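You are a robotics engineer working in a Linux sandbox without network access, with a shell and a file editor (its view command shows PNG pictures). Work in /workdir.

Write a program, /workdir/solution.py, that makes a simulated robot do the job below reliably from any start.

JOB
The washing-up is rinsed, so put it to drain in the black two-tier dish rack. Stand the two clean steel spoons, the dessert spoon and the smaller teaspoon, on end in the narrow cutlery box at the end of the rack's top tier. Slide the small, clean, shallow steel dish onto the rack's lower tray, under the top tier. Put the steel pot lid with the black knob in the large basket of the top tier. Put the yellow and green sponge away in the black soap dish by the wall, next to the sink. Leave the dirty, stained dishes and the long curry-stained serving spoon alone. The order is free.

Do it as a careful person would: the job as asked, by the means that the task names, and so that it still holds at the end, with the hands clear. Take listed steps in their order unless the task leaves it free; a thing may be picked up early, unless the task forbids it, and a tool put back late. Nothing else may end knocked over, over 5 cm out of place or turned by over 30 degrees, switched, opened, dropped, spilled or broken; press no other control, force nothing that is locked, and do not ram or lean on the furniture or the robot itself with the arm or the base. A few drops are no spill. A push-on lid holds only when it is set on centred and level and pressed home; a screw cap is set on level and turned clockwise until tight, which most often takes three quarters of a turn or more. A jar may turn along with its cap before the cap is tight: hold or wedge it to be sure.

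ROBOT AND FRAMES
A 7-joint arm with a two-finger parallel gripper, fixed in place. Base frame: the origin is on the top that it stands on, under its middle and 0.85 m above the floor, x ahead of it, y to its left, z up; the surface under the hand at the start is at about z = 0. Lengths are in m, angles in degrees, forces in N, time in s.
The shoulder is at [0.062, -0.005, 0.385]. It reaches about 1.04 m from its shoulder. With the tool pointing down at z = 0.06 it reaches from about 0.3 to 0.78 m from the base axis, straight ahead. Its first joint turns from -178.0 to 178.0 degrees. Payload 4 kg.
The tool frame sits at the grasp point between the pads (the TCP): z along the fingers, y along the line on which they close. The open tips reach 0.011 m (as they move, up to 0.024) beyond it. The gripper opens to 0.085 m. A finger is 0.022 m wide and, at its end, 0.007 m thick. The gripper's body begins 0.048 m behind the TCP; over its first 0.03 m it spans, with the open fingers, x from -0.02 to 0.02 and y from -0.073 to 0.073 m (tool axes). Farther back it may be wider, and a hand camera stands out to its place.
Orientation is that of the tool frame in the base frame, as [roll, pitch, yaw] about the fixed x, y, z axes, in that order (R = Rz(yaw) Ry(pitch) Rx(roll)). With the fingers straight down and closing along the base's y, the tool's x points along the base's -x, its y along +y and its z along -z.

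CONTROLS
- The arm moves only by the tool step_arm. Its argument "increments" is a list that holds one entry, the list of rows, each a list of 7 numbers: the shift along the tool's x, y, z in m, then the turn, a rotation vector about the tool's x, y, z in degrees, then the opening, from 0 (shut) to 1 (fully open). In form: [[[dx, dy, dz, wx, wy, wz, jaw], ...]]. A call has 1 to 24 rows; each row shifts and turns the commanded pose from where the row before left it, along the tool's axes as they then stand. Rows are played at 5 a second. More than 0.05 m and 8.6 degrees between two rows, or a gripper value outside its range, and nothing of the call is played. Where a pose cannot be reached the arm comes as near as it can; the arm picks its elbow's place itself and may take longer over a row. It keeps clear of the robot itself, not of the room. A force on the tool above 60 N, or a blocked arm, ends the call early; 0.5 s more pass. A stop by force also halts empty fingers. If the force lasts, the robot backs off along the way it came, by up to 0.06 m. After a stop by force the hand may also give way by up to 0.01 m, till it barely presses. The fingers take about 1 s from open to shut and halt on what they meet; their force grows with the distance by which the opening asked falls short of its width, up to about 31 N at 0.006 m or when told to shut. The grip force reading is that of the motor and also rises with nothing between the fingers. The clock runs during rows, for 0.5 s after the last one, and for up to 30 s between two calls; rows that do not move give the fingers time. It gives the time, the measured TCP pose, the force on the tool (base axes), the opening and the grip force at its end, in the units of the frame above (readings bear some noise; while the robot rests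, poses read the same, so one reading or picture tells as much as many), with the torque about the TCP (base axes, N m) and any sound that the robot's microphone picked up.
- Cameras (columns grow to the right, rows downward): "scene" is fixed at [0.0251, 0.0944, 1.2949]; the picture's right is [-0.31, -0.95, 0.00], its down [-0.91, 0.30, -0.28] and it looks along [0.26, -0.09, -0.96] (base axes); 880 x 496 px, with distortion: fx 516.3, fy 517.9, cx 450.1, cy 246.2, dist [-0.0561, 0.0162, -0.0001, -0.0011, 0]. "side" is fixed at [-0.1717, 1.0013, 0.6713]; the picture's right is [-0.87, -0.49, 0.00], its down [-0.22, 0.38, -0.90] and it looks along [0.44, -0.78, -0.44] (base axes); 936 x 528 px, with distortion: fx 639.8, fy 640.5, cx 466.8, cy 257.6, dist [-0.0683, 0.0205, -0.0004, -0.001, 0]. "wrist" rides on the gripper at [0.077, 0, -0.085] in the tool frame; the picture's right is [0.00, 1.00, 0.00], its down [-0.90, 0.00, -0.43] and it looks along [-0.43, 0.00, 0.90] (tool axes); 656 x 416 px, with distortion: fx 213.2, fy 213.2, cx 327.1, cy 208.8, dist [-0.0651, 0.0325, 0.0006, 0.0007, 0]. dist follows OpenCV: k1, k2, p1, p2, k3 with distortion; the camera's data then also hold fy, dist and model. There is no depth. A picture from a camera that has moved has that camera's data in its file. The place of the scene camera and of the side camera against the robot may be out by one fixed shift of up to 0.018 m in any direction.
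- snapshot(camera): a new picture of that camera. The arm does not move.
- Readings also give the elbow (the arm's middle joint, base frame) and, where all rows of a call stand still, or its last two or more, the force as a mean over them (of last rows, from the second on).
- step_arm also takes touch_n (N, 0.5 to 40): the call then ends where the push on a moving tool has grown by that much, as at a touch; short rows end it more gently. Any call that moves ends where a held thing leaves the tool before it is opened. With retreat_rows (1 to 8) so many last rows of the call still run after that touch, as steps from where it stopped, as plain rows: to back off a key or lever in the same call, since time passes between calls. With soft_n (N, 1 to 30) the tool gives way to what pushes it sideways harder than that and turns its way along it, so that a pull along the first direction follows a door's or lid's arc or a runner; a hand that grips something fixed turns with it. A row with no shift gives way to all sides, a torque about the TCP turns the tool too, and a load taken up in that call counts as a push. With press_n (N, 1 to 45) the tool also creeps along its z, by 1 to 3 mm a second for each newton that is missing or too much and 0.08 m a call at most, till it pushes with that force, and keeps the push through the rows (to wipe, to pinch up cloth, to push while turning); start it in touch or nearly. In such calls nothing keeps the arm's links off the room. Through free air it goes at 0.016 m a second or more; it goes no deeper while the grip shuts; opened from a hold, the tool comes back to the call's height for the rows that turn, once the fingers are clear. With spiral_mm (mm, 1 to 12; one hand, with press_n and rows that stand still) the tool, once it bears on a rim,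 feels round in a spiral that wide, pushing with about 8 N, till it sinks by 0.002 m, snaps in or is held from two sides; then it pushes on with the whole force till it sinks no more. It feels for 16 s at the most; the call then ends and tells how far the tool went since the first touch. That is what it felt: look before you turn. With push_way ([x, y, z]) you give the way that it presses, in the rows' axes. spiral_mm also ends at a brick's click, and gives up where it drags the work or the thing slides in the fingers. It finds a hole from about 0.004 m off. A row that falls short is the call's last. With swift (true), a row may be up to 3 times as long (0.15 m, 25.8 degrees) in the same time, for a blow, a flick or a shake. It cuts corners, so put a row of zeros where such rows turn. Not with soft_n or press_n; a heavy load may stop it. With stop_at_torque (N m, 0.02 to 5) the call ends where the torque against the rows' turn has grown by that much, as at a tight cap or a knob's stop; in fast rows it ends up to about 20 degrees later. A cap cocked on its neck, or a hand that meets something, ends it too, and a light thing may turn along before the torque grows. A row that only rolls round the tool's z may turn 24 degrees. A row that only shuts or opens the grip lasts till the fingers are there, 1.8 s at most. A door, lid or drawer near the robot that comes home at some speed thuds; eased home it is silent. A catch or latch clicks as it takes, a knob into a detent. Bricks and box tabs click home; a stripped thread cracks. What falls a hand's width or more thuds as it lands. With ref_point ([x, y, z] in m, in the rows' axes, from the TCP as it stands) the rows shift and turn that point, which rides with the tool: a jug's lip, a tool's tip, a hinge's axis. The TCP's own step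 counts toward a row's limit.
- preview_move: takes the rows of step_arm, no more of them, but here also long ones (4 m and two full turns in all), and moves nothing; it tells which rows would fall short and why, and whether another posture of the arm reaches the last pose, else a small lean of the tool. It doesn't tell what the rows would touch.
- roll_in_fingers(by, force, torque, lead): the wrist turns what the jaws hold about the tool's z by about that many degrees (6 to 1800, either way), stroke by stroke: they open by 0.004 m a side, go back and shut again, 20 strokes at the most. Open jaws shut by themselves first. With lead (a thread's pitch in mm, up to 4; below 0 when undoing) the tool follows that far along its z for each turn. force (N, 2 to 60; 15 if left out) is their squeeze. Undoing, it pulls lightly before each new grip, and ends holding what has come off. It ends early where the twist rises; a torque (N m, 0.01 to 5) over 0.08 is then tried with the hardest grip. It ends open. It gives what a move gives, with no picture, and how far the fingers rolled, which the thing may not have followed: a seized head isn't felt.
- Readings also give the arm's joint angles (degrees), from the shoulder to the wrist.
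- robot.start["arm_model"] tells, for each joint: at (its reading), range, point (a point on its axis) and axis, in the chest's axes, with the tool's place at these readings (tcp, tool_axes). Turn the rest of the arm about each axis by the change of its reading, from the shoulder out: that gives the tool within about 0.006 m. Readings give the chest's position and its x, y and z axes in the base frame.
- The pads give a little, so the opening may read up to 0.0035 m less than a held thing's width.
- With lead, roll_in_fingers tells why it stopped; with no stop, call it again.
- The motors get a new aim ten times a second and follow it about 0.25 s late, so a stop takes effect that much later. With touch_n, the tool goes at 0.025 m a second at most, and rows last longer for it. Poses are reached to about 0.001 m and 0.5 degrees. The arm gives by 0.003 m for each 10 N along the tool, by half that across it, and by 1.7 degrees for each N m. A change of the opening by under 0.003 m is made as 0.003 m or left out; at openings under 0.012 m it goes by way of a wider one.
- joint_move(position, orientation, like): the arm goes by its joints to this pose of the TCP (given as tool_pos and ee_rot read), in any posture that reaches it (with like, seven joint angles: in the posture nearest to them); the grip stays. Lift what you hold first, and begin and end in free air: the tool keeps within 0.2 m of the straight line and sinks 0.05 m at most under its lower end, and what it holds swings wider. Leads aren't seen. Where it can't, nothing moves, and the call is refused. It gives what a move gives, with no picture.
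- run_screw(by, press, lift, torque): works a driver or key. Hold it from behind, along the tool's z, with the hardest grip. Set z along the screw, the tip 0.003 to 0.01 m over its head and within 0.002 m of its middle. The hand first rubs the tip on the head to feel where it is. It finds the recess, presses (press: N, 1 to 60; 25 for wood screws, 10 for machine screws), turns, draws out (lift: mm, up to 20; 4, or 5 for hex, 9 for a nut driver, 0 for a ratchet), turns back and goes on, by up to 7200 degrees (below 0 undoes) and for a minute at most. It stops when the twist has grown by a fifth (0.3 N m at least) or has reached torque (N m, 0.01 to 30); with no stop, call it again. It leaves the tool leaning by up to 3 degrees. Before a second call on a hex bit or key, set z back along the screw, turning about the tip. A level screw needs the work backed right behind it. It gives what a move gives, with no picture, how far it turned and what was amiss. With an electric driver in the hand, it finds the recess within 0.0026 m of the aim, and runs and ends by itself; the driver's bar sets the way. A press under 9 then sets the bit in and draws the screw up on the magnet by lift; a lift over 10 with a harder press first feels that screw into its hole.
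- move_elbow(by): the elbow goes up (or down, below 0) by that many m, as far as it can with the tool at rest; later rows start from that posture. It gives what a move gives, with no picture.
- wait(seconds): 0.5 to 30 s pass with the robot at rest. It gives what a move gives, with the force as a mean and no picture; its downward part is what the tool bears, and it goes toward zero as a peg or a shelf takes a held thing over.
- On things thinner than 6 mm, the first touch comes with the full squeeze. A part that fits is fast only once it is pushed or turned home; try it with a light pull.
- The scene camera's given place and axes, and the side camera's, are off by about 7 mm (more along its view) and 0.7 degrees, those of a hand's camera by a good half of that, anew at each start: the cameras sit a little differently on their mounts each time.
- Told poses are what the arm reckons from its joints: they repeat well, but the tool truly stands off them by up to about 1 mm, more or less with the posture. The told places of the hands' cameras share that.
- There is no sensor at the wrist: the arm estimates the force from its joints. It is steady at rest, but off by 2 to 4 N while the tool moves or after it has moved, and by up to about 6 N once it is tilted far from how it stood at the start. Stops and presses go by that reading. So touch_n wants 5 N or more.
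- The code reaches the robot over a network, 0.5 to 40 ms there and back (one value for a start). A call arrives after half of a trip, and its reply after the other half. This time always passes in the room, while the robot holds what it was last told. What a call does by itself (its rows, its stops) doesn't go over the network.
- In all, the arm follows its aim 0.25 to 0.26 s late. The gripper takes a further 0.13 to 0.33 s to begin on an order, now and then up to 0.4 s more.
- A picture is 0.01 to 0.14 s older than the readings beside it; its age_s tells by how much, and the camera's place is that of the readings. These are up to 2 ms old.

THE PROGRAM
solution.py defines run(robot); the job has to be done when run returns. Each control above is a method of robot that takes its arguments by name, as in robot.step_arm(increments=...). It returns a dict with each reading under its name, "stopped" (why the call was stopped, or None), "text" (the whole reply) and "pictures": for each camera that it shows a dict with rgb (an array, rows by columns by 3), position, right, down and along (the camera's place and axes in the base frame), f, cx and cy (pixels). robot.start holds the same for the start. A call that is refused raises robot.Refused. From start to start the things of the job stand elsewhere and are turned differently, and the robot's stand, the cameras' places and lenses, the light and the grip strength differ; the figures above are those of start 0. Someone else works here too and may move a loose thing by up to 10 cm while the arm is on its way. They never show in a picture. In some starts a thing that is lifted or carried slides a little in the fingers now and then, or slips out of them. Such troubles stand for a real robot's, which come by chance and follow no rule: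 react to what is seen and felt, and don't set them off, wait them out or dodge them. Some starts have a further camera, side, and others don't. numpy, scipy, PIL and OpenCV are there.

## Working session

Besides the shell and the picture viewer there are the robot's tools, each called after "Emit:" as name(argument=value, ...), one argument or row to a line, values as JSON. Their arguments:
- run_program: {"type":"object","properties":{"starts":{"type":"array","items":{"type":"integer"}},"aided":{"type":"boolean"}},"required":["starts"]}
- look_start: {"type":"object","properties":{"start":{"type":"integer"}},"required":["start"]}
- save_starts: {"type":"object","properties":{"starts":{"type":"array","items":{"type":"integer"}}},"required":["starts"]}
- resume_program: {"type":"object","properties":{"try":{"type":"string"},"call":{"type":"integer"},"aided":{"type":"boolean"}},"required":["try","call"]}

Start 0 reads:
time: 0.0
tool_pos: [0.4359, 0.2429, 0.4209]
ee_rot: [-180.0, 0.0, -180.0]
wrist_force: [0.0, 0.0, 0.0]
torque: [0.0, 0.0, 0.0]
grip_width: 0.0851
gripper_force: 0.0
joint angles: [18.5, 20.6, -20.9, 79.9, 7.3, 80.9, 140.7]
elbow: [0.2, 0.0411, 0.7789]
chest position: [0.0, 0.0002, 0.3847]
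chest axes: [[1.0, 0.0, 0.0], [0.0, 1.0, 0.0], [0.0, 0.0, 1.0]]
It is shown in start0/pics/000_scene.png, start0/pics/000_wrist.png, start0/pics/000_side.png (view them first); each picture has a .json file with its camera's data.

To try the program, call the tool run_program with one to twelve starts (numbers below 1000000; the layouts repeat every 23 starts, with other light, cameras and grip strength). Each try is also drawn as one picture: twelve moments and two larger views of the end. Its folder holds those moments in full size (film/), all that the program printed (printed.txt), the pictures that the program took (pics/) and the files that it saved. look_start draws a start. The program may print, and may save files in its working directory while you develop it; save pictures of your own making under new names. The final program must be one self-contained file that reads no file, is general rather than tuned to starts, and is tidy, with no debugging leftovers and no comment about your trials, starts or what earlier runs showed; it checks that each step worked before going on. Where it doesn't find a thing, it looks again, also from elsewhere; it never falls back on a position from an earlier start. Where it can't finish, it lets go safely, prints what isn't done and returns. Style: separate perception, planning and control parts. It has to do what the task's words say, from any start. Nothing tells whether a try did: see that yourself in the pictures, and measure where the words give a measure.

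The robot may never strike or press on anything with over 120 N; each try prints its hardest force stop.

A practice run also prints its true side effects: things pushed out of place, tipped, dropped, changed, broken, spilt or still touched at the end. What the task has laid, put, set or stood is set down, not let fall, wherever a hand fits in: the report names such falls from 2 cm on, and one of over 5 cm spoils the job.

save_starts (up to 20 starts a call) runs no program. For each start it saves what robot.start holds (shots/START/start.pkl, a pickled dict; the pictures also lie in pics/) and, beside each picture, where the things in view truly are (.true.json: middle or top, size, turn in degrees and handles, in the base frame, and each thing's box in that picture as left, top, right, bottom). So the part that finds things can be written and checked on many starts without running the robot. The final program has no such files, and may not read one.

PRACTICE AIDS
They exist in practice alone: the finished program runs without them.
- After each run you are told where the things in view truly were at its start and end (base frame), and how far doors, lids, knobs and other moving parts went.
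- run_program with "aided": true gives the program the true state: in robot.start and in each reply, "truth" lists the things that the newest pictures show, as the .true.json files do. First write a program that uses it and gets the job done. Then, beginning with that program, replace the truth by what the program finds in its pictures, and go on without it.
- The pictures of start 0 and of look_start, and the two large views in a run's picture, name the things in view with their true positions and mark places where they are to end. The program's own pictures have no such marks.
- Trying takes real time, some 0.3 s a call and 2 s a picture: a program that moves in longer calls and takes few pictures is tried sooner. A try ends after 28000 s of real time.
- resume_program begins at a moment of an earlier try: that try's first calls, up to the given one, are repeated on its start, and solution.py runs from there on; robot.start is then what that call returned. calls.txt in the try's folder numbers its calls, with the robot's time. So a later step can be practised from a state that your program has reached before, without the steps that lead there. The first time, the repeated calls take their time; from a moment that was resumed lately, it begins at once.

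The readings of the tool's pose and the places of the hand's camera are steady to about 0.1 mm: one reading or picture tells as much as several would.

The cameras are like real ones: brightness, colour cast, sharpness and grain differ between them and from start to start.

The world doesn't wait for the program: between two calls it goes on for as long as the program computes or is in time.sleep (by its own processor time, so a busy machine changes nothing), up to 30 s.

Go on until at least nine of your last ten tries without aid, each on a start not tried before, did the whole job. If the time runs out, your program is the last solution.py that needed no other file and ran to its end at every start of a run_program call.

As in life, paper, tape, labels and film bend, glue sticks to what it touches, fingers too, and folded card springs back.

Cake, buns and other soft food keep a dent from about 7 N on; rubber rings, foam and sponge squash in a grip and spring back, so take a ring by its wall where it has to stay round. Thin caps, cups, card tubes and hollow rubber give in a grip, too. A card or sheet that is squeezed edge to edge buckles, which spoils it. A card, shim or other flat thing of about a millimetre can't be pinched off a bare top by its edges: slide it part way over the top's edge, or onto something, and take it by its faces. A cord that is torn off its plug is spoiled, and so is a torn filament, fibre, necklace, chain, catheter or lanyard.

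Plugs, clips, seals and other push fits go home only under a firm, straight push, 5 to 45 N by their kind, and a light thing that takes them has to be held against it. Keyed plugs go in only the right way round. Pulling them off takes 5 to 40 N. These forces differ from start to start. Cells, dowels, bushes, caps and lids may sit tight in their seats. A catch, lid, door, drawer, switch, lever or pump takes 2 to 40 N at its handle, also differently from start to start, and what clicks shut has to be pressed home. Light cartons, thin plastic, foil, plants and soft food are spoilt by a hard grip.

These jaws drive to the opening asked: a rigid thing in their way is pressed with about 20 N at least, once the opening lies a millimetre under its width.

```bash
cd /workdir; ls -laR . | head -50; cat start0/pics/*.json; nproc; free -g; python3 -V; pip list 2>/dev/null
```

```text
.:
total 16
drwxr-xr-x  4 agent agent 4096 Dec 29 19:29 .
drwxr-xr-x 22 root  root  4096 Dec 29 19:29 ..
drwxr-xr-x  2 agent agent 4096 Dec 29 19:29 pics
drwxr-xr-x  3 agent agent 4096 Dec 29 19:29 start0

./pics:
total 8
drwxr-xr-x 2 agent agent 4096 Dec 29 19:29 .
drwxr-xr-x 4 agent agent 4096 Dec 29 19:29 ..

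./start0:
total 12
drwxr-xr-x 3 agent agent 4096 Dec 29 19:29 .
drwxr-xr-x 4 agent agent 4096 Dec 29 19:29 ..
drwxr-xr-x 2 agent agent 4096 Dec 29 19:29 pics

./start0/pics:
total 1836
drwxr-xr-x 2 agent agent   4096 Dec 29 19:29 .
drwxr-xr-x 3 agent agent   4096 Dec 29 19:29 ..
-rw-r--r-- 1 agent agent    279 Jan  1  1970 000_scene.json
-rw-r--r-- 1 agent agent 725858 Jan  1  1970 000_scene.png
-rw-r--r-- 1 agent agent    275 Jan  1  1970 000_side.json
-rw-r--r-- 1 agent agent 740841 Jan  1  1970 000_side.png
-rw-r--r-- 1 agent agent    274 Jan  1  1970 000_wrist.json
-rw-r--r-- 1 agent agent 385382 Jan  1  1970 000_wrist.png
{"position": [0.0251, 0.0944, 1.2949], "right": [-0.3117, -0.9502, 0.0], "down": [-0.9134, 0.2996, -0.2756], "along": [0.2619, -0.0859, -0.9613], "f": 516.3, "cx": 450.1, "cy": 246.2, "fy": 517.9, "dist": [-0.0561, 0.0162, -0.0001, -0.0011, 0], "model": "radial", "age_s": 0.084}{"position": [-0.1717, 1.0013, 0.6713], "right": [-0.87, -0.4931, 0.0], "down": [-0.2167, 0.3824, -0.8982], "along": [0.4429, -0.7814, -0.4395], "f": 639.8, "cx": 466.8, "cy": 257.6, "fy": 640.5, "dist": [-0.0683, 0.0205, -0.0004, -0.001, 0], "model": "radial", "age_s": 0.1}{"position": [0.3596, 0.2424, 0.5053], "right": [-0.0008, 1.0, -0.0007], "down": [0.9033, 0.001, 0.4289], "along": [0.4289, -0.0003, -0.9033], "f": 213.2, "cx": 327.1, "cy": 208.8, "fy": 213.2, "dist": [-0.0651, 0.0325, 0.0006, 0.0007, 0], "model": "radial", "age_s": 0.039}2
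               total        used        free      shared  buff/cache   available
Mem:               3           0           3           0           0           3
Swap:              0           0           0
Python 3.13.15
```

View /workdir/start0/pics/000_scene.png

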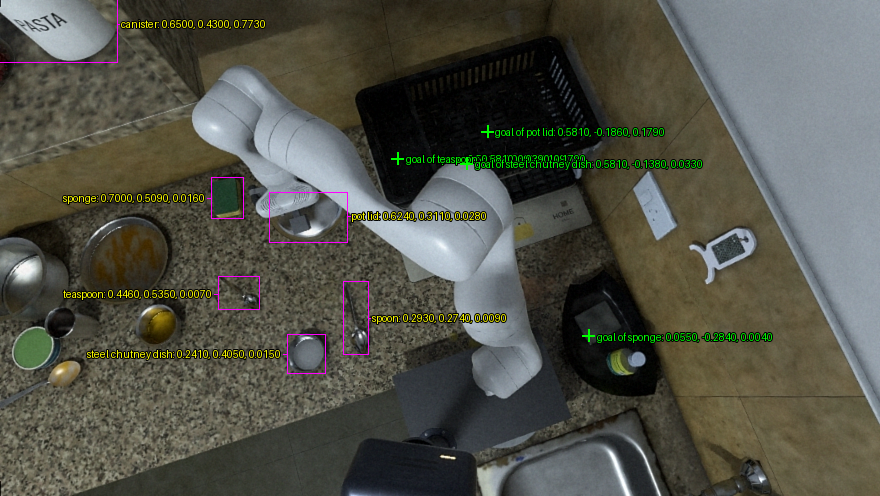

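View /workdir/start0/pics/000_wrist.png

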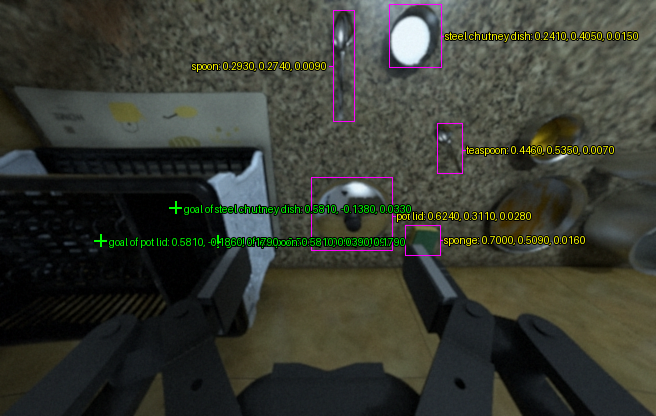

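View /workdir/start0/pics/000_side.png

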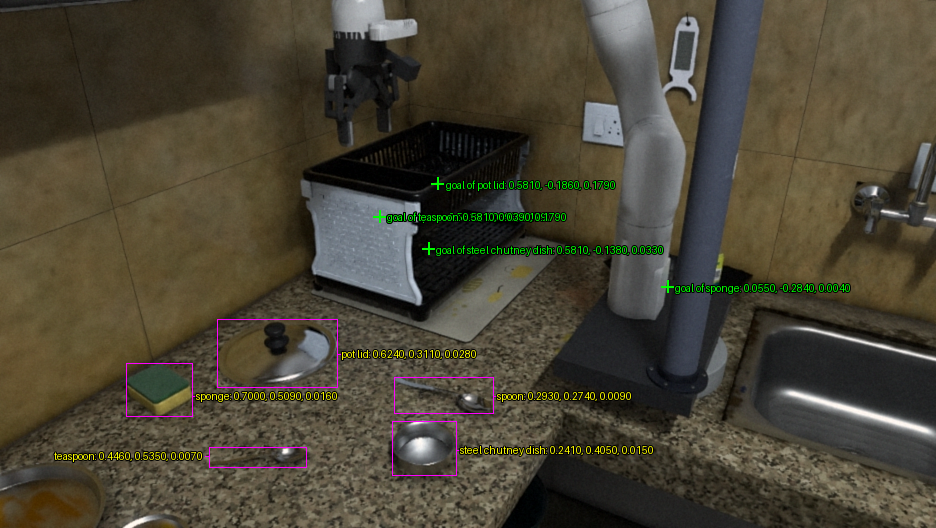

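Emit:
save_starts(
  starts=[0,1,2,3,4,5,6,7,8,9,10,11,12,13,14,15,16,17,18,19],
)

```text
shots/0: start.pkl, pics/000_scene.true.json, pics/000_wrist.true.json, pics/000_side.true.json
shots/1: start.pkl, pics/000_scene.true.json, pics/000_wrist.true.json, pics/000_side.true.json
shots/2: start.pkl, pics/000_scene.true.json, pics/000_wrist.true.json, pics/000_side.true.json
shots/3: start.pkl, pics/000_scene.true.json, pics/000_wrist.true.json, pics/000_side.true.json
shots/4: start.pkl, pics/000_scene.true.json, pics/000_wrist.true.json, pics/000_side.true.json
shots/5: start.pkl, pics/000_scene.true.json, pics/000_wrist.true.json, pics/000_side.true.json
shots/6: start.pkl, pics/000_scene.true.json, pics/000_wrist.true.json, pics/000_side.true.json
shots/7: start.pkl, pics/000_scene.true.json, pics/000_wrist.true.json, pics/000_side.true.json
shots/8: start.pkl, pics/000_scene.true.json, pics/000_wrist.true.json, pics/000_side.true.json
shots/9: start.pkl, pics/000_scene.true.json, pics/000_wrist.true.json, pics/000_side.true.json
shots/10: start.pkl, pics/000_scene.true.json, pics/000_wrist.true.json, pics/000_side.true.json
shots/11: start.pkl, pics/000_scene.true.json, pics/000_wrist.true.json, pics/000_side.true.json
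shots/12: start.pkl, pics/000_scene.true.json, pics/000_wrist.true.json, pics/000_side.true.json
shots/13: start.pkl, pics/000_scene.true.json, pics/000_wrist.true.json, pics/000_side.true.json
shots/14: start.pkl, pics/000_scene.true.json, pics/000_wrist.true.json, pics/000_side.true.json
shots/15: start.pkl, pics/000_scene.true.json, pics/000_wrist.true.json, pics/000_side.true.json
shots/16: start.pkl, pics/000_scene.true.json, pics/000_wrist.true.json, pics/000_side.true.json
shots/17: start.pkl, pics/000_scene.true.json, pics/000_wrist.true.json, pics/000_side.true.json
shots/18: start.pkl, pics/000_scene.true.json, pics/000_wrist.true.json, pics/000_side.true.json
shots/19: start.pkl, pics/000_scene.true.json, pics/000_wrist.true.json, pics/000_side.true.json
```

```bash
cd /workdir; ls -R shots | head -40; python3 -c "
import numpy, scipy, cv2, PIL; print(numpy.__version__, scipy.__version__, cv2.__version__, PIL.__version__)"; python3 -c "import matplotlib; print(matplotlib.__version__)"; python3 -c "import sklearn"; python3 -c "import torch"; which gcc g++ cc
```

```text
shots:
0
1
10
11
12
13
14
15
16
17
18
19
2
3
4
5
6
7
8
9

shots/0:
pics
start.pkl

shots/0/pics:
000_scene.json
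000_scene.png
000_scene.true.json
000_side.json
000_side.png
000_side.true.json
000_wrist.json
000_wrist.png
000_wrist.true.json

shots/1:
pics
start.pkl
2.3.5 1.16.1 4.12.0 12.3.0Traceback (most recent call last):
  File "<string>", line 1, in <module>
    import matplotlib; print(matplotlib.__version__)
    ^^^^^^^^^^^^^^^^^
ModuleNotFoundError: No module named 'matplotlib'
Traceback (most recent call last):
  File "<string>", line 1, in <module>
    import sklearn
ModuleNotFoundError: No module named 'sklearn'
Traceback (most recent call last):
  File "<string>", line 1, in <module>
    import torch
ModuleNotFoundError: No module named 'torch'
which: no gcc in (/usr/local/sbin:/usr/local/bin:/usr/sbin:/usr/bin:/sbin:/bin)
which: no g++ in (/usr/local/sbin:/usr/local/bin:/usr/sbin:/usr/bin:/sbin:/bin)
which: no cc in (/usr/local/sbin:/usr/local/bin:/usr/sbin:/usr/bin:/sbin:/bin)
```

```bash
cd /workdir; for c in scene wrist side; do cat shots/0/pics/000_$c.true.json; echo; done; python3 -c "
import pickle
s=pickle.load(open('shots/0/start.pkl','rb'))
for k,v in s.items():
    if k=='pictures':
        for c,p in v.items(): print(c,{a:(b if a!='rgb' else b.shape) for a,b in p.items()})
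    else: print(k,':',v)
"
```

```text
{"time_s": 0.0, "things": [{"name": "spoon", "centre": [0.293, 0.274, 0.009], "size": [0.189, 0.039, 0.018], "yaw": 179.0, "tilt": 0, "foot_top_z": [0.0, 0.018], "handles": [[0.319, 0.274, 0.008]], "box": [343, 281, 368, 354]}, {"name": "dish rack cutlery box", "top": [0.581, 0.039, 0.179], "size": [0.236, 0.084], "yaw": 180.0}, {"name": "teaspoon", "centre": [0.446, 0.535, 0.007], "size": [0.14, 0.029, 0.014], "yaw": -144.0, "tilt": 0, "foot_top_z": [0.0, 0.014], "handles": [[0.462, 0.546, 0.007]], "box": [218, 276, 259, 309]}, {"name": "steel chutney dish", "centre": [0.241, 0.405, 0.015], "size": [0.092, 0.09, 0.03], "yaw": 68.0, "tilt": 0, "foot_top_z": [0.0, 0.03], "box": [287, 334, 325, 373]}, {"name": "dish rack lower tray", "top": [0.581, -0.138, 0.033], "size": [0.25, 0.44], "yaw": 180.0}, {"name": "pot lid", "centre": [0.624, 0.311, 0.028], "size": [0.216, 0.216, 0.056], "yaw": 101.0, "tilt": 0, "foot_top_z": [0.0, 0.056], "handles": [[0.624, 0.311, 0.049]], "box": [269, 192, 347, 242]}, {"name": "dish rack top basket", "top": [0.581, -0.186, 0.179], "size": [0.236, 0.34], "yaw": 180.0}, {"name": "sponge", "centre": [0.7, 0.509, 0.016], "corners": [[0.741, 0.474, 0.003], [0.748, 0.534, 0.003], [0.659, 0.544, 0.029], [0.652, 0.484, 0.003]], "top_z": 0.032, "box": [211, 177, 243, 218]}, {"name": "black soap dish", "top": [0.055, -0.284, 0.004], "size": [0.19, 0.116], "yaw": 180.0}, {"name": "canister", "centre": [0.65, 0.43, 0.773], "size": [0.106, 0.106, 0.135], "yaw": -97.0, "tilt": 0, "foot_top_z": [0.705, 0.84], "box": [-1, -11, 117, 62]}]}
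{"time_s": 0.0, "things": [{"name": "spoon", "centre": [0.293, 0.274, 0.009], "size": [0.189, 0.039, 0.018], "yaw": 179.0, "tilt": 0, "foot_top_z": [0.0, 0.018], "handles": [[0.319, 0.274, 0.008]], "box": [333, 10, 354, 121]}, {"name": "dish rack cutlery box", "top": [0.581, 0.039, 0.179], "size": [0.236, 0.084], "yaw": 180.0}, {"name": "teaspoon", "centre": [0.446, 0.535, 0.007], "size": [0.14, 0.029, 0.014], "yaw": -144.0, "tilt": 0, "foot_top_z": [0.0, 0.014], "handles": [[0.462, 0.546, 0.007]], "box": [437, 123, 462, 173]}, {"name": "steel chutney dish", "centre": [0.241, 0.405, 0.015], "size": [0.092, 0.09, 0.03], "yaw": 68.0, "tilt": 0, "foot_top_z": [0.0, 0.03], "box": [389, 4, 441, 67]}, {"name": "dish rack lower tray", "top": [0.581, -0.138, 0.033], "size": [0.25, 0.44], "yaw": 180.0}, {"name": "pot lid", "centre": [0.624, 0.311, 0.028], "size": [0.216, 0.216, 0.056], "yaw": 101.0, "tilt": 0, "foot_top_z": [0.0, 0.056], "handles": [[0.624, 0.311, 0.049]], "box": [311, 177, 392, 250]}, {"name": "dish rack top basket", "top": [0.581, -0.186, 0.179], "size": [0.236, 0.34], "yaw": 180.0}, {"name": "sponge", "centre": [0.7, 0.509, 0.016], "corners": [[0.741, 0.474, 0.003], [0.748, 0.534, 0.003], [0.659, 0.544, 0.029], [0.652, 0.484, 0.003]], "top_z": 0.032, "box": [405, 225, 440, 255]}, {"name": "black soap dish", "top": [0.055, -0.284, 0.004], "size": [0.19, 0.116], "yaw": 180.0}, {"name": "canister", "centre": [0.65, 0.43, 0.773], "size": [0.106, 0.106, 0.135], "yaw": -97.0, "tilt": 0, "foot_top_z": [0.705, 0.84]}]}
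{"time_s": 0.0, "things": [{"name": "spoon", "centre": [0.293, 0.274, 0.009], "size": [0.189, 0.039, 0.018], "yaw": 179.0, "tilt": 0, "foot_top_z": [0.0, 0.018], "handles": [[0.319, 0.274, 0.008]], "box": [394, 377, 493, 413]}, {"name": "dish rack cutlery box", "top": [0.581, 0.039, 0.179], "size": [0.236, 0.084], "yaw": 180.0}, {"name": "teaspoon", "centre": [0.446, 0.535, 0.007], "size": [0.14, 0.029, 0.014], "yaw": -144.0, "tilt": 0, "foot_top_z": [0.0, 0.014], "handles": [[0.462, 0.546, 0.007]], "box": [209, 447, 306, 467]}, {"name": "steel chutney dish", "centre": [0.241, 0.405, 0.015], "size": [0.092, 0.09, 0.03], "yaw": 68.0, "tilt": 0, "foot_top_z": [0.0, 0.03], "box": [392, 421, 456, 475]}, {"name": "dish rack lower tray", "top": [0.581, -0.138, 0.033], "size": [0.25, 0.44], "yaw": 180.0}, {"name": "pot lid", "centre": [0.624, 0.311, 0.028], "size": [0.216, 0.216, 0.056], "yaw": 101.0, "tilt": 0, "foot_top_z": [0.0, 0.056], "handles": [[0.624, 0.311, 0.049]], "box": [217, 319, 337, 387]}, {"name": "dish rack top basket", "top": [0.581, -0.186, 0.179], "size": [0.236, 0.34], "yaw": 180.0}, {"name": "sponge", "centre": [0.7, 0.509, 0.016], "corners": [[0.741, 0.474, 0.003], [0.748, 0.534, 0.003], [0.659, 0.544, 0.029], [0.652, 0.484, 0.003]], "top_z": 0.032, "box": [126, 363, 192, 416]}, {"name": "black soap dish", "top": [0.055, -0.284, 0.004], "size": [0.19, 0.116], "yaw": 180.0}, {"name": "canister", "centre": [0.65, 0.43, 0.773], "size": [0.106, 0.106, 0.135], "yaw": -97.0, "tilt": 0, "foot_top_z": [0.705, 0.84]}]}
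stopped : None
text : time: 0.0
tool_pos: [0.4359, 0.2429, 0.4209]
ee_rot: [-180.0, 0.0, -180.0]
wrist_force: [0.0, 0.0, 0.0]
torque: [0.0, 0.0, 0.0]
grip_width: 0.0851
gripper_force: 0.0
joint angles: [18.5, 20.6, -20.9, 79.9, 7.3, 80.9, 140.7]
elbow: [0.2, 0.0411, 0.7789]
chest position: [0.0, 0.0002, 0.3847]
chest axes: [[1.0, 0.0, 0.0], [0.0, 1.0, 0.0], [0.0, 0.0, 1.0]]
time : 0.0
tool_pos : [0.4359, 0.2429, 0.4209]
ee_rot : [-180.0, 0.0, -180.0]
wrist_force : [0.0, 0.0, 0.0]
torque : [0.0, 0.0, 0.0]
grip_width : 0.0851
gripper_force : 0.0
joint angles : [18.5, 20.6, -20.9, 79.9, 7.3, 80.9, 140.7]
elbow : [0.2, 0.0411, 0.7789]
chest position : [0.0, 0.0002, 0.3847]
chest axes : [[1.0, 0.0, 0.0], [0.0, 1.0, 0.0], [0.0, 0.0, 1.0]]
scene {'position': array([0.0251, 0.0944, 1.2949]), 'right': array([-0.3117, -0.9502,  0.    ]), 'down': array([-0.9134,  0.2996, -0.2756]), 'along': array([ 0.2619, -0.0859, -0.9613]), 'f': 516.3, 'cx': 450.1, 'cy': 246.2, 'fy': 517.9, 'dist': array([-0.0561,  0.0162, -0.0001, -0.0011,  0.    ]), 'model': 'radial', 'age_s': 0.084, 'rgb': (496, 880, 3)}
wrist {'position': array([0.3596, 0.2424, 0.5053]), 'right': array([-8.e-04,  1.e+00, -7.e-04]), 'down': array([0.9033, 0.001 , 0.4289]), 'along': array([ 4.289e-01, -3.000e-04, -9.033e-01]), 'f': 213.2, 'cx': 327.1, 'cy': 208.8, 'fy': 213.2, 'dist': array([-0.0651,  0.0325,  0.0006,  0.0007,  0.    ]), 'model': 'radial', 'age_s': 0.039, 'rgb': (416, 656, 3)}
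side {'position': array([-0.1717,  1.0013,  0.6713]), 'right': array([-0.87  , -0.4931,  0.    ]), 'down': array([-0.2167,  0.3824, -0.8982]), 'along': array([ 0.4429, -0.7814, -0.4395]), 'f': 639.8, 'cx': 466.8, 'cy': 257.6, 'fy': 640.5, 'dist': array([-0.0683,  0.0205, -0.0004, -0.001 ,  0.    ]), 'model': 'radial', 'age_s': 0.1, 'rgb': (528, 936, 3)}
arm_model : {'at': [18.51, 20.61, -20.95, 79.87, 7.33, 80.91, 140.65], 'range': [[-175.0, 175.0], [-126.0, 126.0], [-175.0, 175.0], [2.0, 145.0], [-175.0, 175.0], [-117.0, 117.0], [-175.0, 175.0]], 'point': [[0.06, 0.0, -0.1283], [0.0617, -0.0051, 0.0], [0.134, 0.0124, 0.1969], [0.2003, 0.0408, 0.3947], [0.3554, 0.1764, 0.3623], [0.4361, 0.2429, 0.3455], [0.4359, 0.2429, 0.178]], 'axis': [[0.0, 0.0, 1.0], [-0.3174, 0.9483, 0.0], [-0.3339, -0.1117, -0.936], [-0.6137, 0.7794, 0.1259], [-0.763, -0.6265, 0.159], [-0.6346, 0.7729, 0.0], [0.0008, 0.0007, 1.0]], 'slides': [False, False, False, False, False, False, False], 'tcp': [0.4358, 0.2428, 0.036], 'tool_axes': [[-1.0, -0.0007, 0.0008], [-0.0008, 1.0, -0.0007], [-0.0008, -0.0007, -1.0]]}
```

Emit:
save_starts(
  starts=[20,21,22,23,24,25,26,27,28,29,30,31,32,33,34,35,36,37,38,39],
)

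```text
shots/20: start.pkl, pics/000_scene.true.json, pics/000_wrist.true.json, pics/000_side.true.json
shots/21: start.pkl, pics/000_scene.true.json, pics/000_wrist.true.json, pics/000_side.true.json
shots/22: start.pkl, pics/000_scene.true.json, pics/000_wrist.true.json, pics/000_side.true.json
shots/23: start.pkl, pics/000_scene.true.json, pics/000_wrist.true.json, pics/000_side.true.json
shots/24: start.pkl, pics/000_scene.true.json, pics/000_wrist.true.json, pics/000_side.true.json
shots/25: start.pkl, pics/000_scene.true.json, pics/000_wrist.true.json, pics/000_side.true.json
shots/26: start.pkl, pics/000_scene.true.json, pics/000_wrist.true.json, pics/000_side.true.json
shots/27: start.pkl, pics/000_scene.true.json, pics/000_wrist.true.json, pics/000_side.true.json
shots/28: start.pkl, pics/000_scene.true.json, pics/000_wrist.true.json, pics/000_side.true.json
shots/29: start.pkl, pics/000_scene.true.json, pics/000_wrist.true.json, pics/000_side.true.json
shots/30: start.pkl, pics/000_scene.true.json, pics/000_wrist.true.json, pics/000_side.true.json
shots/31: start.pkl, pics/000_scene.true.json, pics/000_wrist.true.json, pics/000_side.true.json
shots/32: start.pkl, pics/000_scene.true.json, pics/000_wrist.true.json, pics/000_side.true.json
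shots/33: start.pkl, pics/000_scene.true.json, pics/000_wrist.true.json, pics/000_side.true.json
shots/34: start.pkl, pics/000_scene.true.json, pics/000_wrist.true.json, pics/000_side.true.json
shots/35: start.pkl, pics/000_scene.true.json, pics/000_wrist.true.json, pics/000_side.true.json
shots/36: start.pkl, pics/000_scene.true.json, pics/000_wrist.true.json, pics/000_side.true.json
shots/37: start.pkl, pics/000_scene.true.json, pics/000_wrist.true.json, pics/000_side.true.json
shots/38: start.pkl, pics/000_scene.true.json, pics/000_wrist.true.json, pics/000_side.true.json
shots/39: start.pkl, pics/000_scene.true.json, pics/000_wrist.true.json, pics/000_side.true.json
```

```bash
cd /workdir; mkdir -p dev; cat > dev/summ.py <<'E'
import json,pickle,glob,numpy as np
for i in range(40):
    s=pickle.load(open(f'shots/{i}/start.pkl','rb'))
    T={}
    for c in s['pictures']:
        for t in json.load(open(f'shots/{i}/pics/000_{c}.true.json'))['things']: T[t['name']]=t
    print(i,list(s['pictures']),s['tool_pos'],s['ee_rot'],s['chest position'],s['pictures']['scene']['position'],s['pictures']['scene']['rgb'].shape,s['pictures']['wrist']['rgb'].shape)
    for n in sorted(T):
        t=T[n]
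        print('    ',n,t.get('centre',t.get('top')),t.get('size',t.get('corners')),t.get('yaw'),t.get('handles',''))
E
python3 dev/summ.py > dev/summ.txt; head -130 dev/summ.txt
```

```text
0 ['scene', 'wrist', 'side'] [0.4359, 0.2429, 0.4209] [-180.0, 0.0, -180.0] [0.0, 0.0002, 0.3847] [0.0251 0.0944 1.2949] (496, 880, 3) (416, 656, 3)
     black soap dish [0.055, -0.284, 0.004] [0.19, 0.116] 180.0 
     canister [0.65, 0.43, 0.773] [0.106, 0.106, 0.135] -97.0 
     dish rack cutlery box [0.581, 0.039, 0.179] [0.236, 0.084] 180.0 
     dish rack lower tray [0.581, -0.138, 0.033] [0.25, 0.44] 180.0 
     dish rack top basket [0.581, -0.186, 0.179] [0.236, 0.34] 180.0 
     pot lid [0.624, 0.311, 0.028] [0.216, 0.216, 0.056] 101.0 [[0.624, 0.311, 0.049]]
     sponge [0.7, 0.509, 0.016] [[0.741, 0.474, 0.003], [0.748, 0.534, 0.003], [0.659, 0.544, 0.029], [0.652, 0.484, 0.003]] None 
     spoon [0.293, 0.274, 0.009] [0.189, 0.039, 0.018] 179.0 [[0.319, 0.274, 0.008]]
     steel chutney dish [0.241, 0.405, 0.015] [0.092, 0.09, 0.03] 68.0 
     teaspoon [0.446, 0.535, 0.007] [0.14, 0.029, 0.014] -144.0 [[0.462, 0.546, 0.007]]
1 ['scene', 'wrist', 'side'] [0.362, 0.2141, 0.453] [-179.9, 0.1, 180.0] [-0.0, -0.0001, 0.3847] [-0.0721  0.0906  1.2791] (496, 880, 3) (416, 656, 3)
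     black soap dish [0.005, -0.334, 0.004] [0.19, 0.116] 180.0 
     canister [0.6, 0.38, 0.773] [0.106, 0.106, 0.135] -97.0 
     dish rack cutlery box [0.543, -0.011, 0.179] [0.236, 0.084] 180.0 
     dish rack lower tray [0.543, -0.188, 0.033] [0.25, 0.44] 180.0 
     dish rack top basket [0.543, -0.236, 0.179] [0.236, 0.34] 180.0 
     pot lid [0.481, 0.235, 0.028] [0.216, 0.216, 0.056] 98.0 [[0.481, 0.235, 0.049]]
     sponge [0.527, 0.518, 0.016] [[0.482, 0.489, 0.017], [0.571, 0.487, 0.003], [0.573, 0.547, 0.017], [0.483, 0.549, 0.029]] None 
     spoon [0.204, 0.287, 0.009] [0.189, 0.039, 0.018] -82.0 [[0.2, 0.313, 0.008]]
     steel chutney dish [0.107, 0.415, 0.015] [0.092, 0.09, 0.03] 7.0 
     teaspoon [0.392, 0.43, 0.007] [0.14, 0.029, 0.014] 38.0 [[0.377, 0.418, 0.007]]
2 ['scene', 'wrist', 'side'] [0.4338, -0.1533, 0.4717] [180.0, 0.1, 180.0] [-0.0001, -0.0002, 0.3848] [0.191  0.0817 1.3739] (496, 880, 3) (416, 656, 3)
     black soap dish [0.055, -0.284, 0.004] [0.19, 0.116] 180.0 
     dish rack [0.578, -0.138, 0.138] [0.292, 0.492, 0.269] 180.0 
     dish rack cutlery box [0.578, 0.039, 0.179] [0.236, 0.084] 180.0 
     dish rack lower tray [0.578, -0.138, 0.033] [0.25, 0.44] 180.0 
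     dish rack top basket [0.578, -0.186, 0.179] [0.236, 0.34] 180.0 
     hand grater [0.11, -0.392, 0.47] [0.074, 0.006, 0.163] 180.0 
     pot lid [0.682, 0.297, 0.028] [0.216, 0.216, 0.056] 60.0 [[0.682, 0.297, 0.049]]
     sink wall socket switch [0.276, -0.39, 0.31] None None [[0.276, -0.385, 0.297], [0.276, -0.388, 0.325]]
     sponge [0.71, 0.607, 0.016] [[0.744, 0.565, 0.017], [0.762, 0.622, 0.003], [0.677, 0.649, 0.003], [0.658, 0.592, 0.003]] None 
     spoon [0.265, 0.311, 0.009] [0.189, 0.039, 0.018] -170.0 [[0.291, 0.316, 0.008]]
     steel chutney dish [0.283, 0.497, 0.015] [0.092, 0.09, 0.03] -37.0 
     teaspoon [0.445, 0.543, 0.007] [0.14, 0.029, 0.014] -128.0 [[0.457, 0.558, 0.007]]
3 ['scene', 'wrist', 'side'] [0.424, 0.1794, 0.4995] [179.9, 0.0, 180.0] [0.0002, 0.0, 0.3846] [0.0748 0.0676 1.3365] (496, 880, 3) (416, 656, 3)
     black soap dish [0.055, -0.284, 0.004] [0.19, 0.116] 180.0 
     canister [0.65, 0.43, 0.773] [0.106, 0.106, 0.135] -97.0 
     dish rack cutlery box [0.596, 0.039, 0.179] [0.236, 0.084] 180.0 
     dish rack lower tray [0.596, -0.138, 0.033] [0.25, 0.44] 180.0 
     dish rack top basket [0.596, -0.186, 0.179] [0.236, 0.34] 180.0 
     pot lid [0.557, 0.323, 0.028] [0.216, 0.216, 0.056] -24.0 [[0.557, 0.323, 0.049]]
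     sponge [0.556, 0.569, 0.016] [[0.516, 0.533, 0.003], [0.605, 0.545, 0.003], [0.596, 0.605, 0.017], [0.508, 0.592, 0.029]] None 
     spoon [0.34, 0.257, 0.009] [0.189, 0.039, 0.018] 115.0 [[0.351, 0.233, 0.008]]
     steel chutney dish [0.223, 0.499, 0.015] [0.092, 0.09, 0.03] 28.0 
     teaspoon [0.405, 0.576, 0.007] [0.14, 0.029, 0.014] -50.0 [[0.393, 0.591, 0.007]]
4 ['scene', 'wrist', 'side'] [0.238, 0.3662, 0.4622] [180.0, 0.0, 180.0] [-0.0001, 0.0001, 0.3849] [0.2462 0.0627 1.3453] (496, 880, 3) (416, 656, 3)
     black soap dish [0.055, -0.284, 0.004] [0.19, 0.116] 180.0 
     dish rack cutlery box [0.586, 0.039, 0.179] [0.236, 0.084] 180.0 
     dish rack lower tray [0.586, -0.138, 0.033] [0.25, 0.44] 180.0 
     dish rack top basket [0.586, -0.186, 0.179] [0.236, 0.34] 180.0 
     pot lid [0.649, 0.245, 0.028] [0.216, 0.216, 0.056] -94.0 [[0.649, 0.245, 0.049]]
     sponge [0.644, 0.574, 0.016] [[0.61, 0.532, 0.017], [0.696, 0.558, 0.029], [0.678, 0.616, 0.017], [0.592, 0.59, 0.003]] None 
     spoon [0.522, 0.418, 0.009] [0.189, 0.039, 0.018] -165.0 [[0.547, 0.425, 0.008]]
     steel chutney dish [0.214, 0.362, 0.015] [0.092, 0.09, 0.03] -94.0 
     teaspoon [0.488, 0.561, 0.007] [0.14, 0.029, 0.014] 111.0 [[0.495, 0.543, 0.007]]
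5 ['scene', 'wrist', 'side'] [0.3805, 0.2574, 0.4583] [-180.0, 0.0, -179.9] [0.0001, 0.0, 0.3849] [0.3542 0.1067 1.3336] (496, 880, 3) (416, 656, 3)
     black soap dish [0.055, -0.284, 0.004] [0.19, 0.116] 180.0 
     canister [0.65, 0.43, 0.773] [0.106, 0.106, 0.135] -97.0 
     dish rack cutlery box [0.593, 0.039, 0.179] [0.236, 0.084] 180.0 
     dish rack lower tray [0.593, -0.138, 0.033] [0.25, 0.44] 180.0 
     dish rack top basket [0.593, -0.186, 0.179] [0.236, 0.34] 180.0 
     pot lid [0.583, 0.251, 0.028] [0.216, 0.216, 0.056] -89.0 [[0.583, 0.251, 0.049]]
     sponge [0.451, 0.595, 0.016] [[0.475, 0.547, 0.003], [0.486, 0.636, 0.003], [0.427, 0.643, 0.017], [0.416, 0.554, 0.029]] None 
     spoon [0.423, 0.254, 0.009] [0.189, 0.039, 0.018] 88.0 [[0.422, 0.228, 0.008]]
     steel chutney dish [0.298, 0.511, 0.015] [0.092, 0.09, 0.03] 156.0 
     teaspoon [0.506, 0.472, 0.007] [0.14, 0.029, 0.014] 26.0 [[0.489, 0.464, 0.007]]
6 ['scene', 'wrist', 'side'] [0.2187, 0.3064, 0.472] [180.0, 0.0, 179.9] [-0.0, 0.0, 0.3849] [ 0.395  -0.3175  1.2933] (496, 880, 3) (416, 656, 3)
     black soap dish [0.055, -0.334, 0.004] [0.19, 0.116] 180.0 
     dish rack cutlery box [0.582, -0.011, 0.179] [0.236, 0.084] 180.0 
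     dish rack lower tray [0.582, -0.188, 0.033] [0.25, 0.44] 180.0 
     dish rack top basket [0.582, -0.236, 0.179] [0.236, 0.34] 180.0 
     pot lid [0.602, 0.216, 0.028] [0.216, 0.216, 0.056] 81.0 [[0.602, 0.216, 0.049]]
     sponge [0.695, 0.541, 0.016] [[0.73, 0.499, 0.003], [0.747, 0.557, 0.003], [0.661, 0.582, 0.017], [0.644, 0.525, 0.003]] None 
     spoon [0.299, 0.195, 0.009] [0.189, 0.039, 0.018] 15.0 [[0.274, 0.188, 0.008]]
     steel chutney dish [0.297, 0.323, 0.015] [0.092, 0.09, 0.03] 0.0 
     teaspoon [0.453, 0.427, 0.007] [0.14, 0.029, 0.014] 155.0 [[0.471, 0.419, 0.007]]
7 ['scene', 'wrist', 'side'] [0.2192, 0.3791, 0.417] [-180.0, 0.0, -180.0] [0.0, 0.0002, 0.3849] [0.359  0.0351 1.3544] (496, 880, 3) (416, 656, 3)
     black soap dish [0.055, -0.284, 0.004] [0.19, 0.116] 180.0 
     dish rack cutlery box [0.58, 0.039, 0.179] [0.236, 0.084] 180.0 
     dish rack lower tray [0.58, -0.138, 0.033] [0.25, 0.44] 180.0 
     dish rack top basket [0.58, -0.186, 0.179] [0.236, 0.34] 180.0 
     pot lid [0.635, 0.315, 0.028] [0.216, 0.216, 0.056] 58.0 [[0.635, 0.315, 0.049]]
     sponge [0.514, 0.597, 0.016] [[0.502, 0.544, 0.029], [0.558, 0.566, 0.003], [0.526, 0.65, 0.003], [0.47, 0.628, 0.003]] None 
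     spoon [0.435, 0.276, 0.009] [0.189, 0.039, 0.018] 89.0 [[0.435, 0.25, 0.008]]
     steel chutney dish [0.202, 0.344, 0.015] [0.092, 0.09, 0.03] -31.0 
     teaspoon [0.461, 0.497, 0.007] [0.14, 0.029, 0.014] 174.0 [[0.48, 0.495, 0.007]]
8 ['scene', 'wrist', 'side'] [0.3967, 0.2319, 0.4411] [-179.9, 0.0, 180.0] [-0.0001, 0.0001, 0.3849] [0.147 0.227 1.338] (496, 880, 3) (416, 656, 3)
     black soap dish [0.055, -0.334, 0.004] [0.19, 0.116] 180.0 
     canister [0.65, 0.38, 0.773] [0.106, 0.106, 0.135] -97.0 
     dish rack cutlery box [0.599, -0.011, 0.179] [0.236, 0.084] 180.0 
     dish rack lower tray [0.599, -0.188, 0.033] [0.25, 0.44] 180.0 
     dish rack top basket [0.599, -0.236, 0.179] [0.236, 0.34] 180.0 
     pot lid [0.636, 0.344, 0.028] [0.216, 0.216, 0.056] 171.0 [[0.636, 0.344, 0.049]]
     sponge [0.401, 0.505, 0.016] [[0.428, 0.458, 0.017], [0.435, 0.547, 0.029], [0.375, 0.552, 0.017], [0.368, 0.462, 0.003]] None 
     spoon [0.396, 0.264, 0.009] [0.189, 0.039, 0.018] 101.0 [[0.401, 0.238, 0.008]]
     steel chutney dish [0.266, 0.463, 0.015] [0.092, 0.09, 0.03] -171.0 
     teaspoon [0.479, 0.539, 0.007] [0.14, 0.029, 0.014] 96.0 [[0.481, 0.52, 0.007]]
9 ['scene', 'wrist', 'side'] [0.233, 0.3934, 0.4093] [-180.0, 0.0, 179.9] [-0.0, 0.0002, 0.3846] [ 0.4328 -0.206   1.3175] (496, 880, 3) (416, 656, 3)
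     black soap dish [0.055, -0.334, 0.004] [0.19, 0.116] 180.0 
     dish rack cutlery box [0.577, -0.011, 0.179] [0.236, 0.084] 180.0 
     dish rack lower tray [0.577, -0.188, 0.033] [0.25, 0.44] 180.0 
     dish rack top basket [0.577, -0.236, 0.179] [0.236, 0.34] 180.0 
     pot lid [0.659, 0.297, 0.028] [0.216, 0.216, 0.056] -169.0 [[0.659, 0.297, 0.049]]
     sponge [0.618, 0.573, 0.016] [[0.642, 0.524, 0.017], [0.654, 0.613, 0.029], [0.594, 0.621, 0.017], [0.583, 0.532, 0.003]] None 
     spoon [0.349, 0.276, 0.009] [0.189, 0.039, 0.018] 158.0 [[0.374, 0.266, 0.008]]
     steel chutney dish [0.243, 0.464, 0.015] [0.092, 0.09, 0.03] -75.0 
     teaspoon [0.449, 0.54, 0.007] [0.14, 0.029, 0.014] 78.0 [[0.445, 0.521, 0.007]]
10 ['scene', 'wrist', 'side'] [0.3781, 0.252, 0.4724] [180.0, 0.0, 180.0] [-0.0001, 0.0001, 0.3848] [ 0.5338 -0.0421  1.2863] (496, 880, 3) (416, 656, 3)
     black soap dish [0.055, -0.284, 0.004] [0.19, 0.116] 180.0 
     dish rack cutlery box [0.596, 0.039, 0.179] [0.236, 0.084] 180.0 
     dish rack lower tray [0.596, -0.138, 0.033] [0.25, 0.44] 180.0 
     dish rack top basket [0.596, -0.186, 0.179] [0.236, 0.34] 180.0 
     pot lid [0.559, 0.311, 0.028] [0.216, 0.216, 0.056] 163.0 [[0.559, 0.311, 0.049]]
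     sponge [0.649, 0.537, 0.016] [[0.664, 0.485, 0.003], [0.691, 0.57, 0.017], [0.634, 0.589, 0.003], [0.607, 0.503, 0.003]] None 
     spoon [0.297, 0.426, 0.009] [0.189, 0.039, 0.018] -27.0 [[0.274, 0.438, 0.008]]
     steel chutney dish [0.288, 0.218, 0.015] [0.092, 0.09, 0.03] -98.0 
     teaspoon [0.476, 0.545, 0.007] [0.14, 0.029, 0.014] -104.0 [[0.481, 0.564, 0.007]]
11 ['scene', 'wrist', 'side'] [0.2802, 0.3649, 0.4228] [180.0, 0.0, 179.9] [0.0001, -0.0001, 0.385] [ 0.3784 -0.0708  1.3066] (496, 880, 3) (416, 656, 3)
     black soap dish [0.005, -0.334, 0.004] [0.19, 0.116] 180.0 
     dish rack cutlery box [0.531, -0.011, 0.179] [0.236, 0.084] 180.0 
     dish rack lower tray [0.531, -0.188, 0.033] [0.25, 0.44] 180.0 
     dish rack top basket [0.531, -0.236, 0.179] [0.236, 0.34] 180.0 
     pot lid [0.511, 0.287, 0.028] [0.216, 0.216, 0.056] 178.0 [[0.511, 0.287, 0.049]]
     sponge [0.576, 0.51, 0.016] [[0.563, 0.457, 0.003], [0.629, 0.518, 0.003], [0.589, 0.562, 0.003], [0.523, 0.502, 0.017]] None 
     spoon [0.285, 0.246, 0.009] [0.189, 0.039, 0.018] -78.0 [[0.28, 0.272, 0.008]]
     steel chutney dish [0.214, 0.454, 0.015] [0.092, 0.09, 0.03] -31.0 
     teaspoon [0.405, 0.5, 0.007] [0.14, 0.029, 0.014] -37.0 [[0.39, 0.511, 0.007]]
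12 ['scene', 'wrist', 'side'] [0.4339, -0.1922, 0.4536] [180.0, 0.0, -179.9] [0.0, -0.0001, 0.385] [0.1774 0.0751 1.3541] (496, 880, 3) (416, 656, 3)
     black soap dish [0.055, -0.334, 0.004] [0.19, 0.116] 180.0 
```

```bash
cd /workdir; cat > dev/mont.py <<'E'
import sys,cv2,numpy as np
def mont(files,out,cols=2,scale=1.0,labels=None):
    ims=[cv2.imread(f) if isinstance(f,str) else f for f in files]
    ims=[cv2.resize(i,None,fx=scale,fy=scale,interpolation=cv2.INTER_AREA if scale<1 else cv2.INTER_CUBIC) for i in ims]
    H=max(i.shape[0] for i in ims);W=max(i.shape[1] for i in ims)
    rows=(len(ims)+cols-1)//cols
    M=np.zeros((rows*H,cols*W,3),np.uint8)
    for k,i in enumerate(ims):
        r,c=divmod(k,cols); M[r*H:r*H+i.shape[0],c*W:c*W+i.shape[1]]=i
        if labels: cv2.putText(M,str(labels[k]),(c*W+4,r*H+16),0,0.55,(0,255,255),2)
    cv2.imwrite(out,M)
if __name__=='__main__':
    mont(sys.argv[4:],sys.argv[1],int(sys.argv[2]),float(sys.argv[3]))
E
python3 dev/mont.py dev/m1.png 2 1 shots/{1,2,3,4,5,6}/pics/000_scene.png
```

```text
(no output)
```

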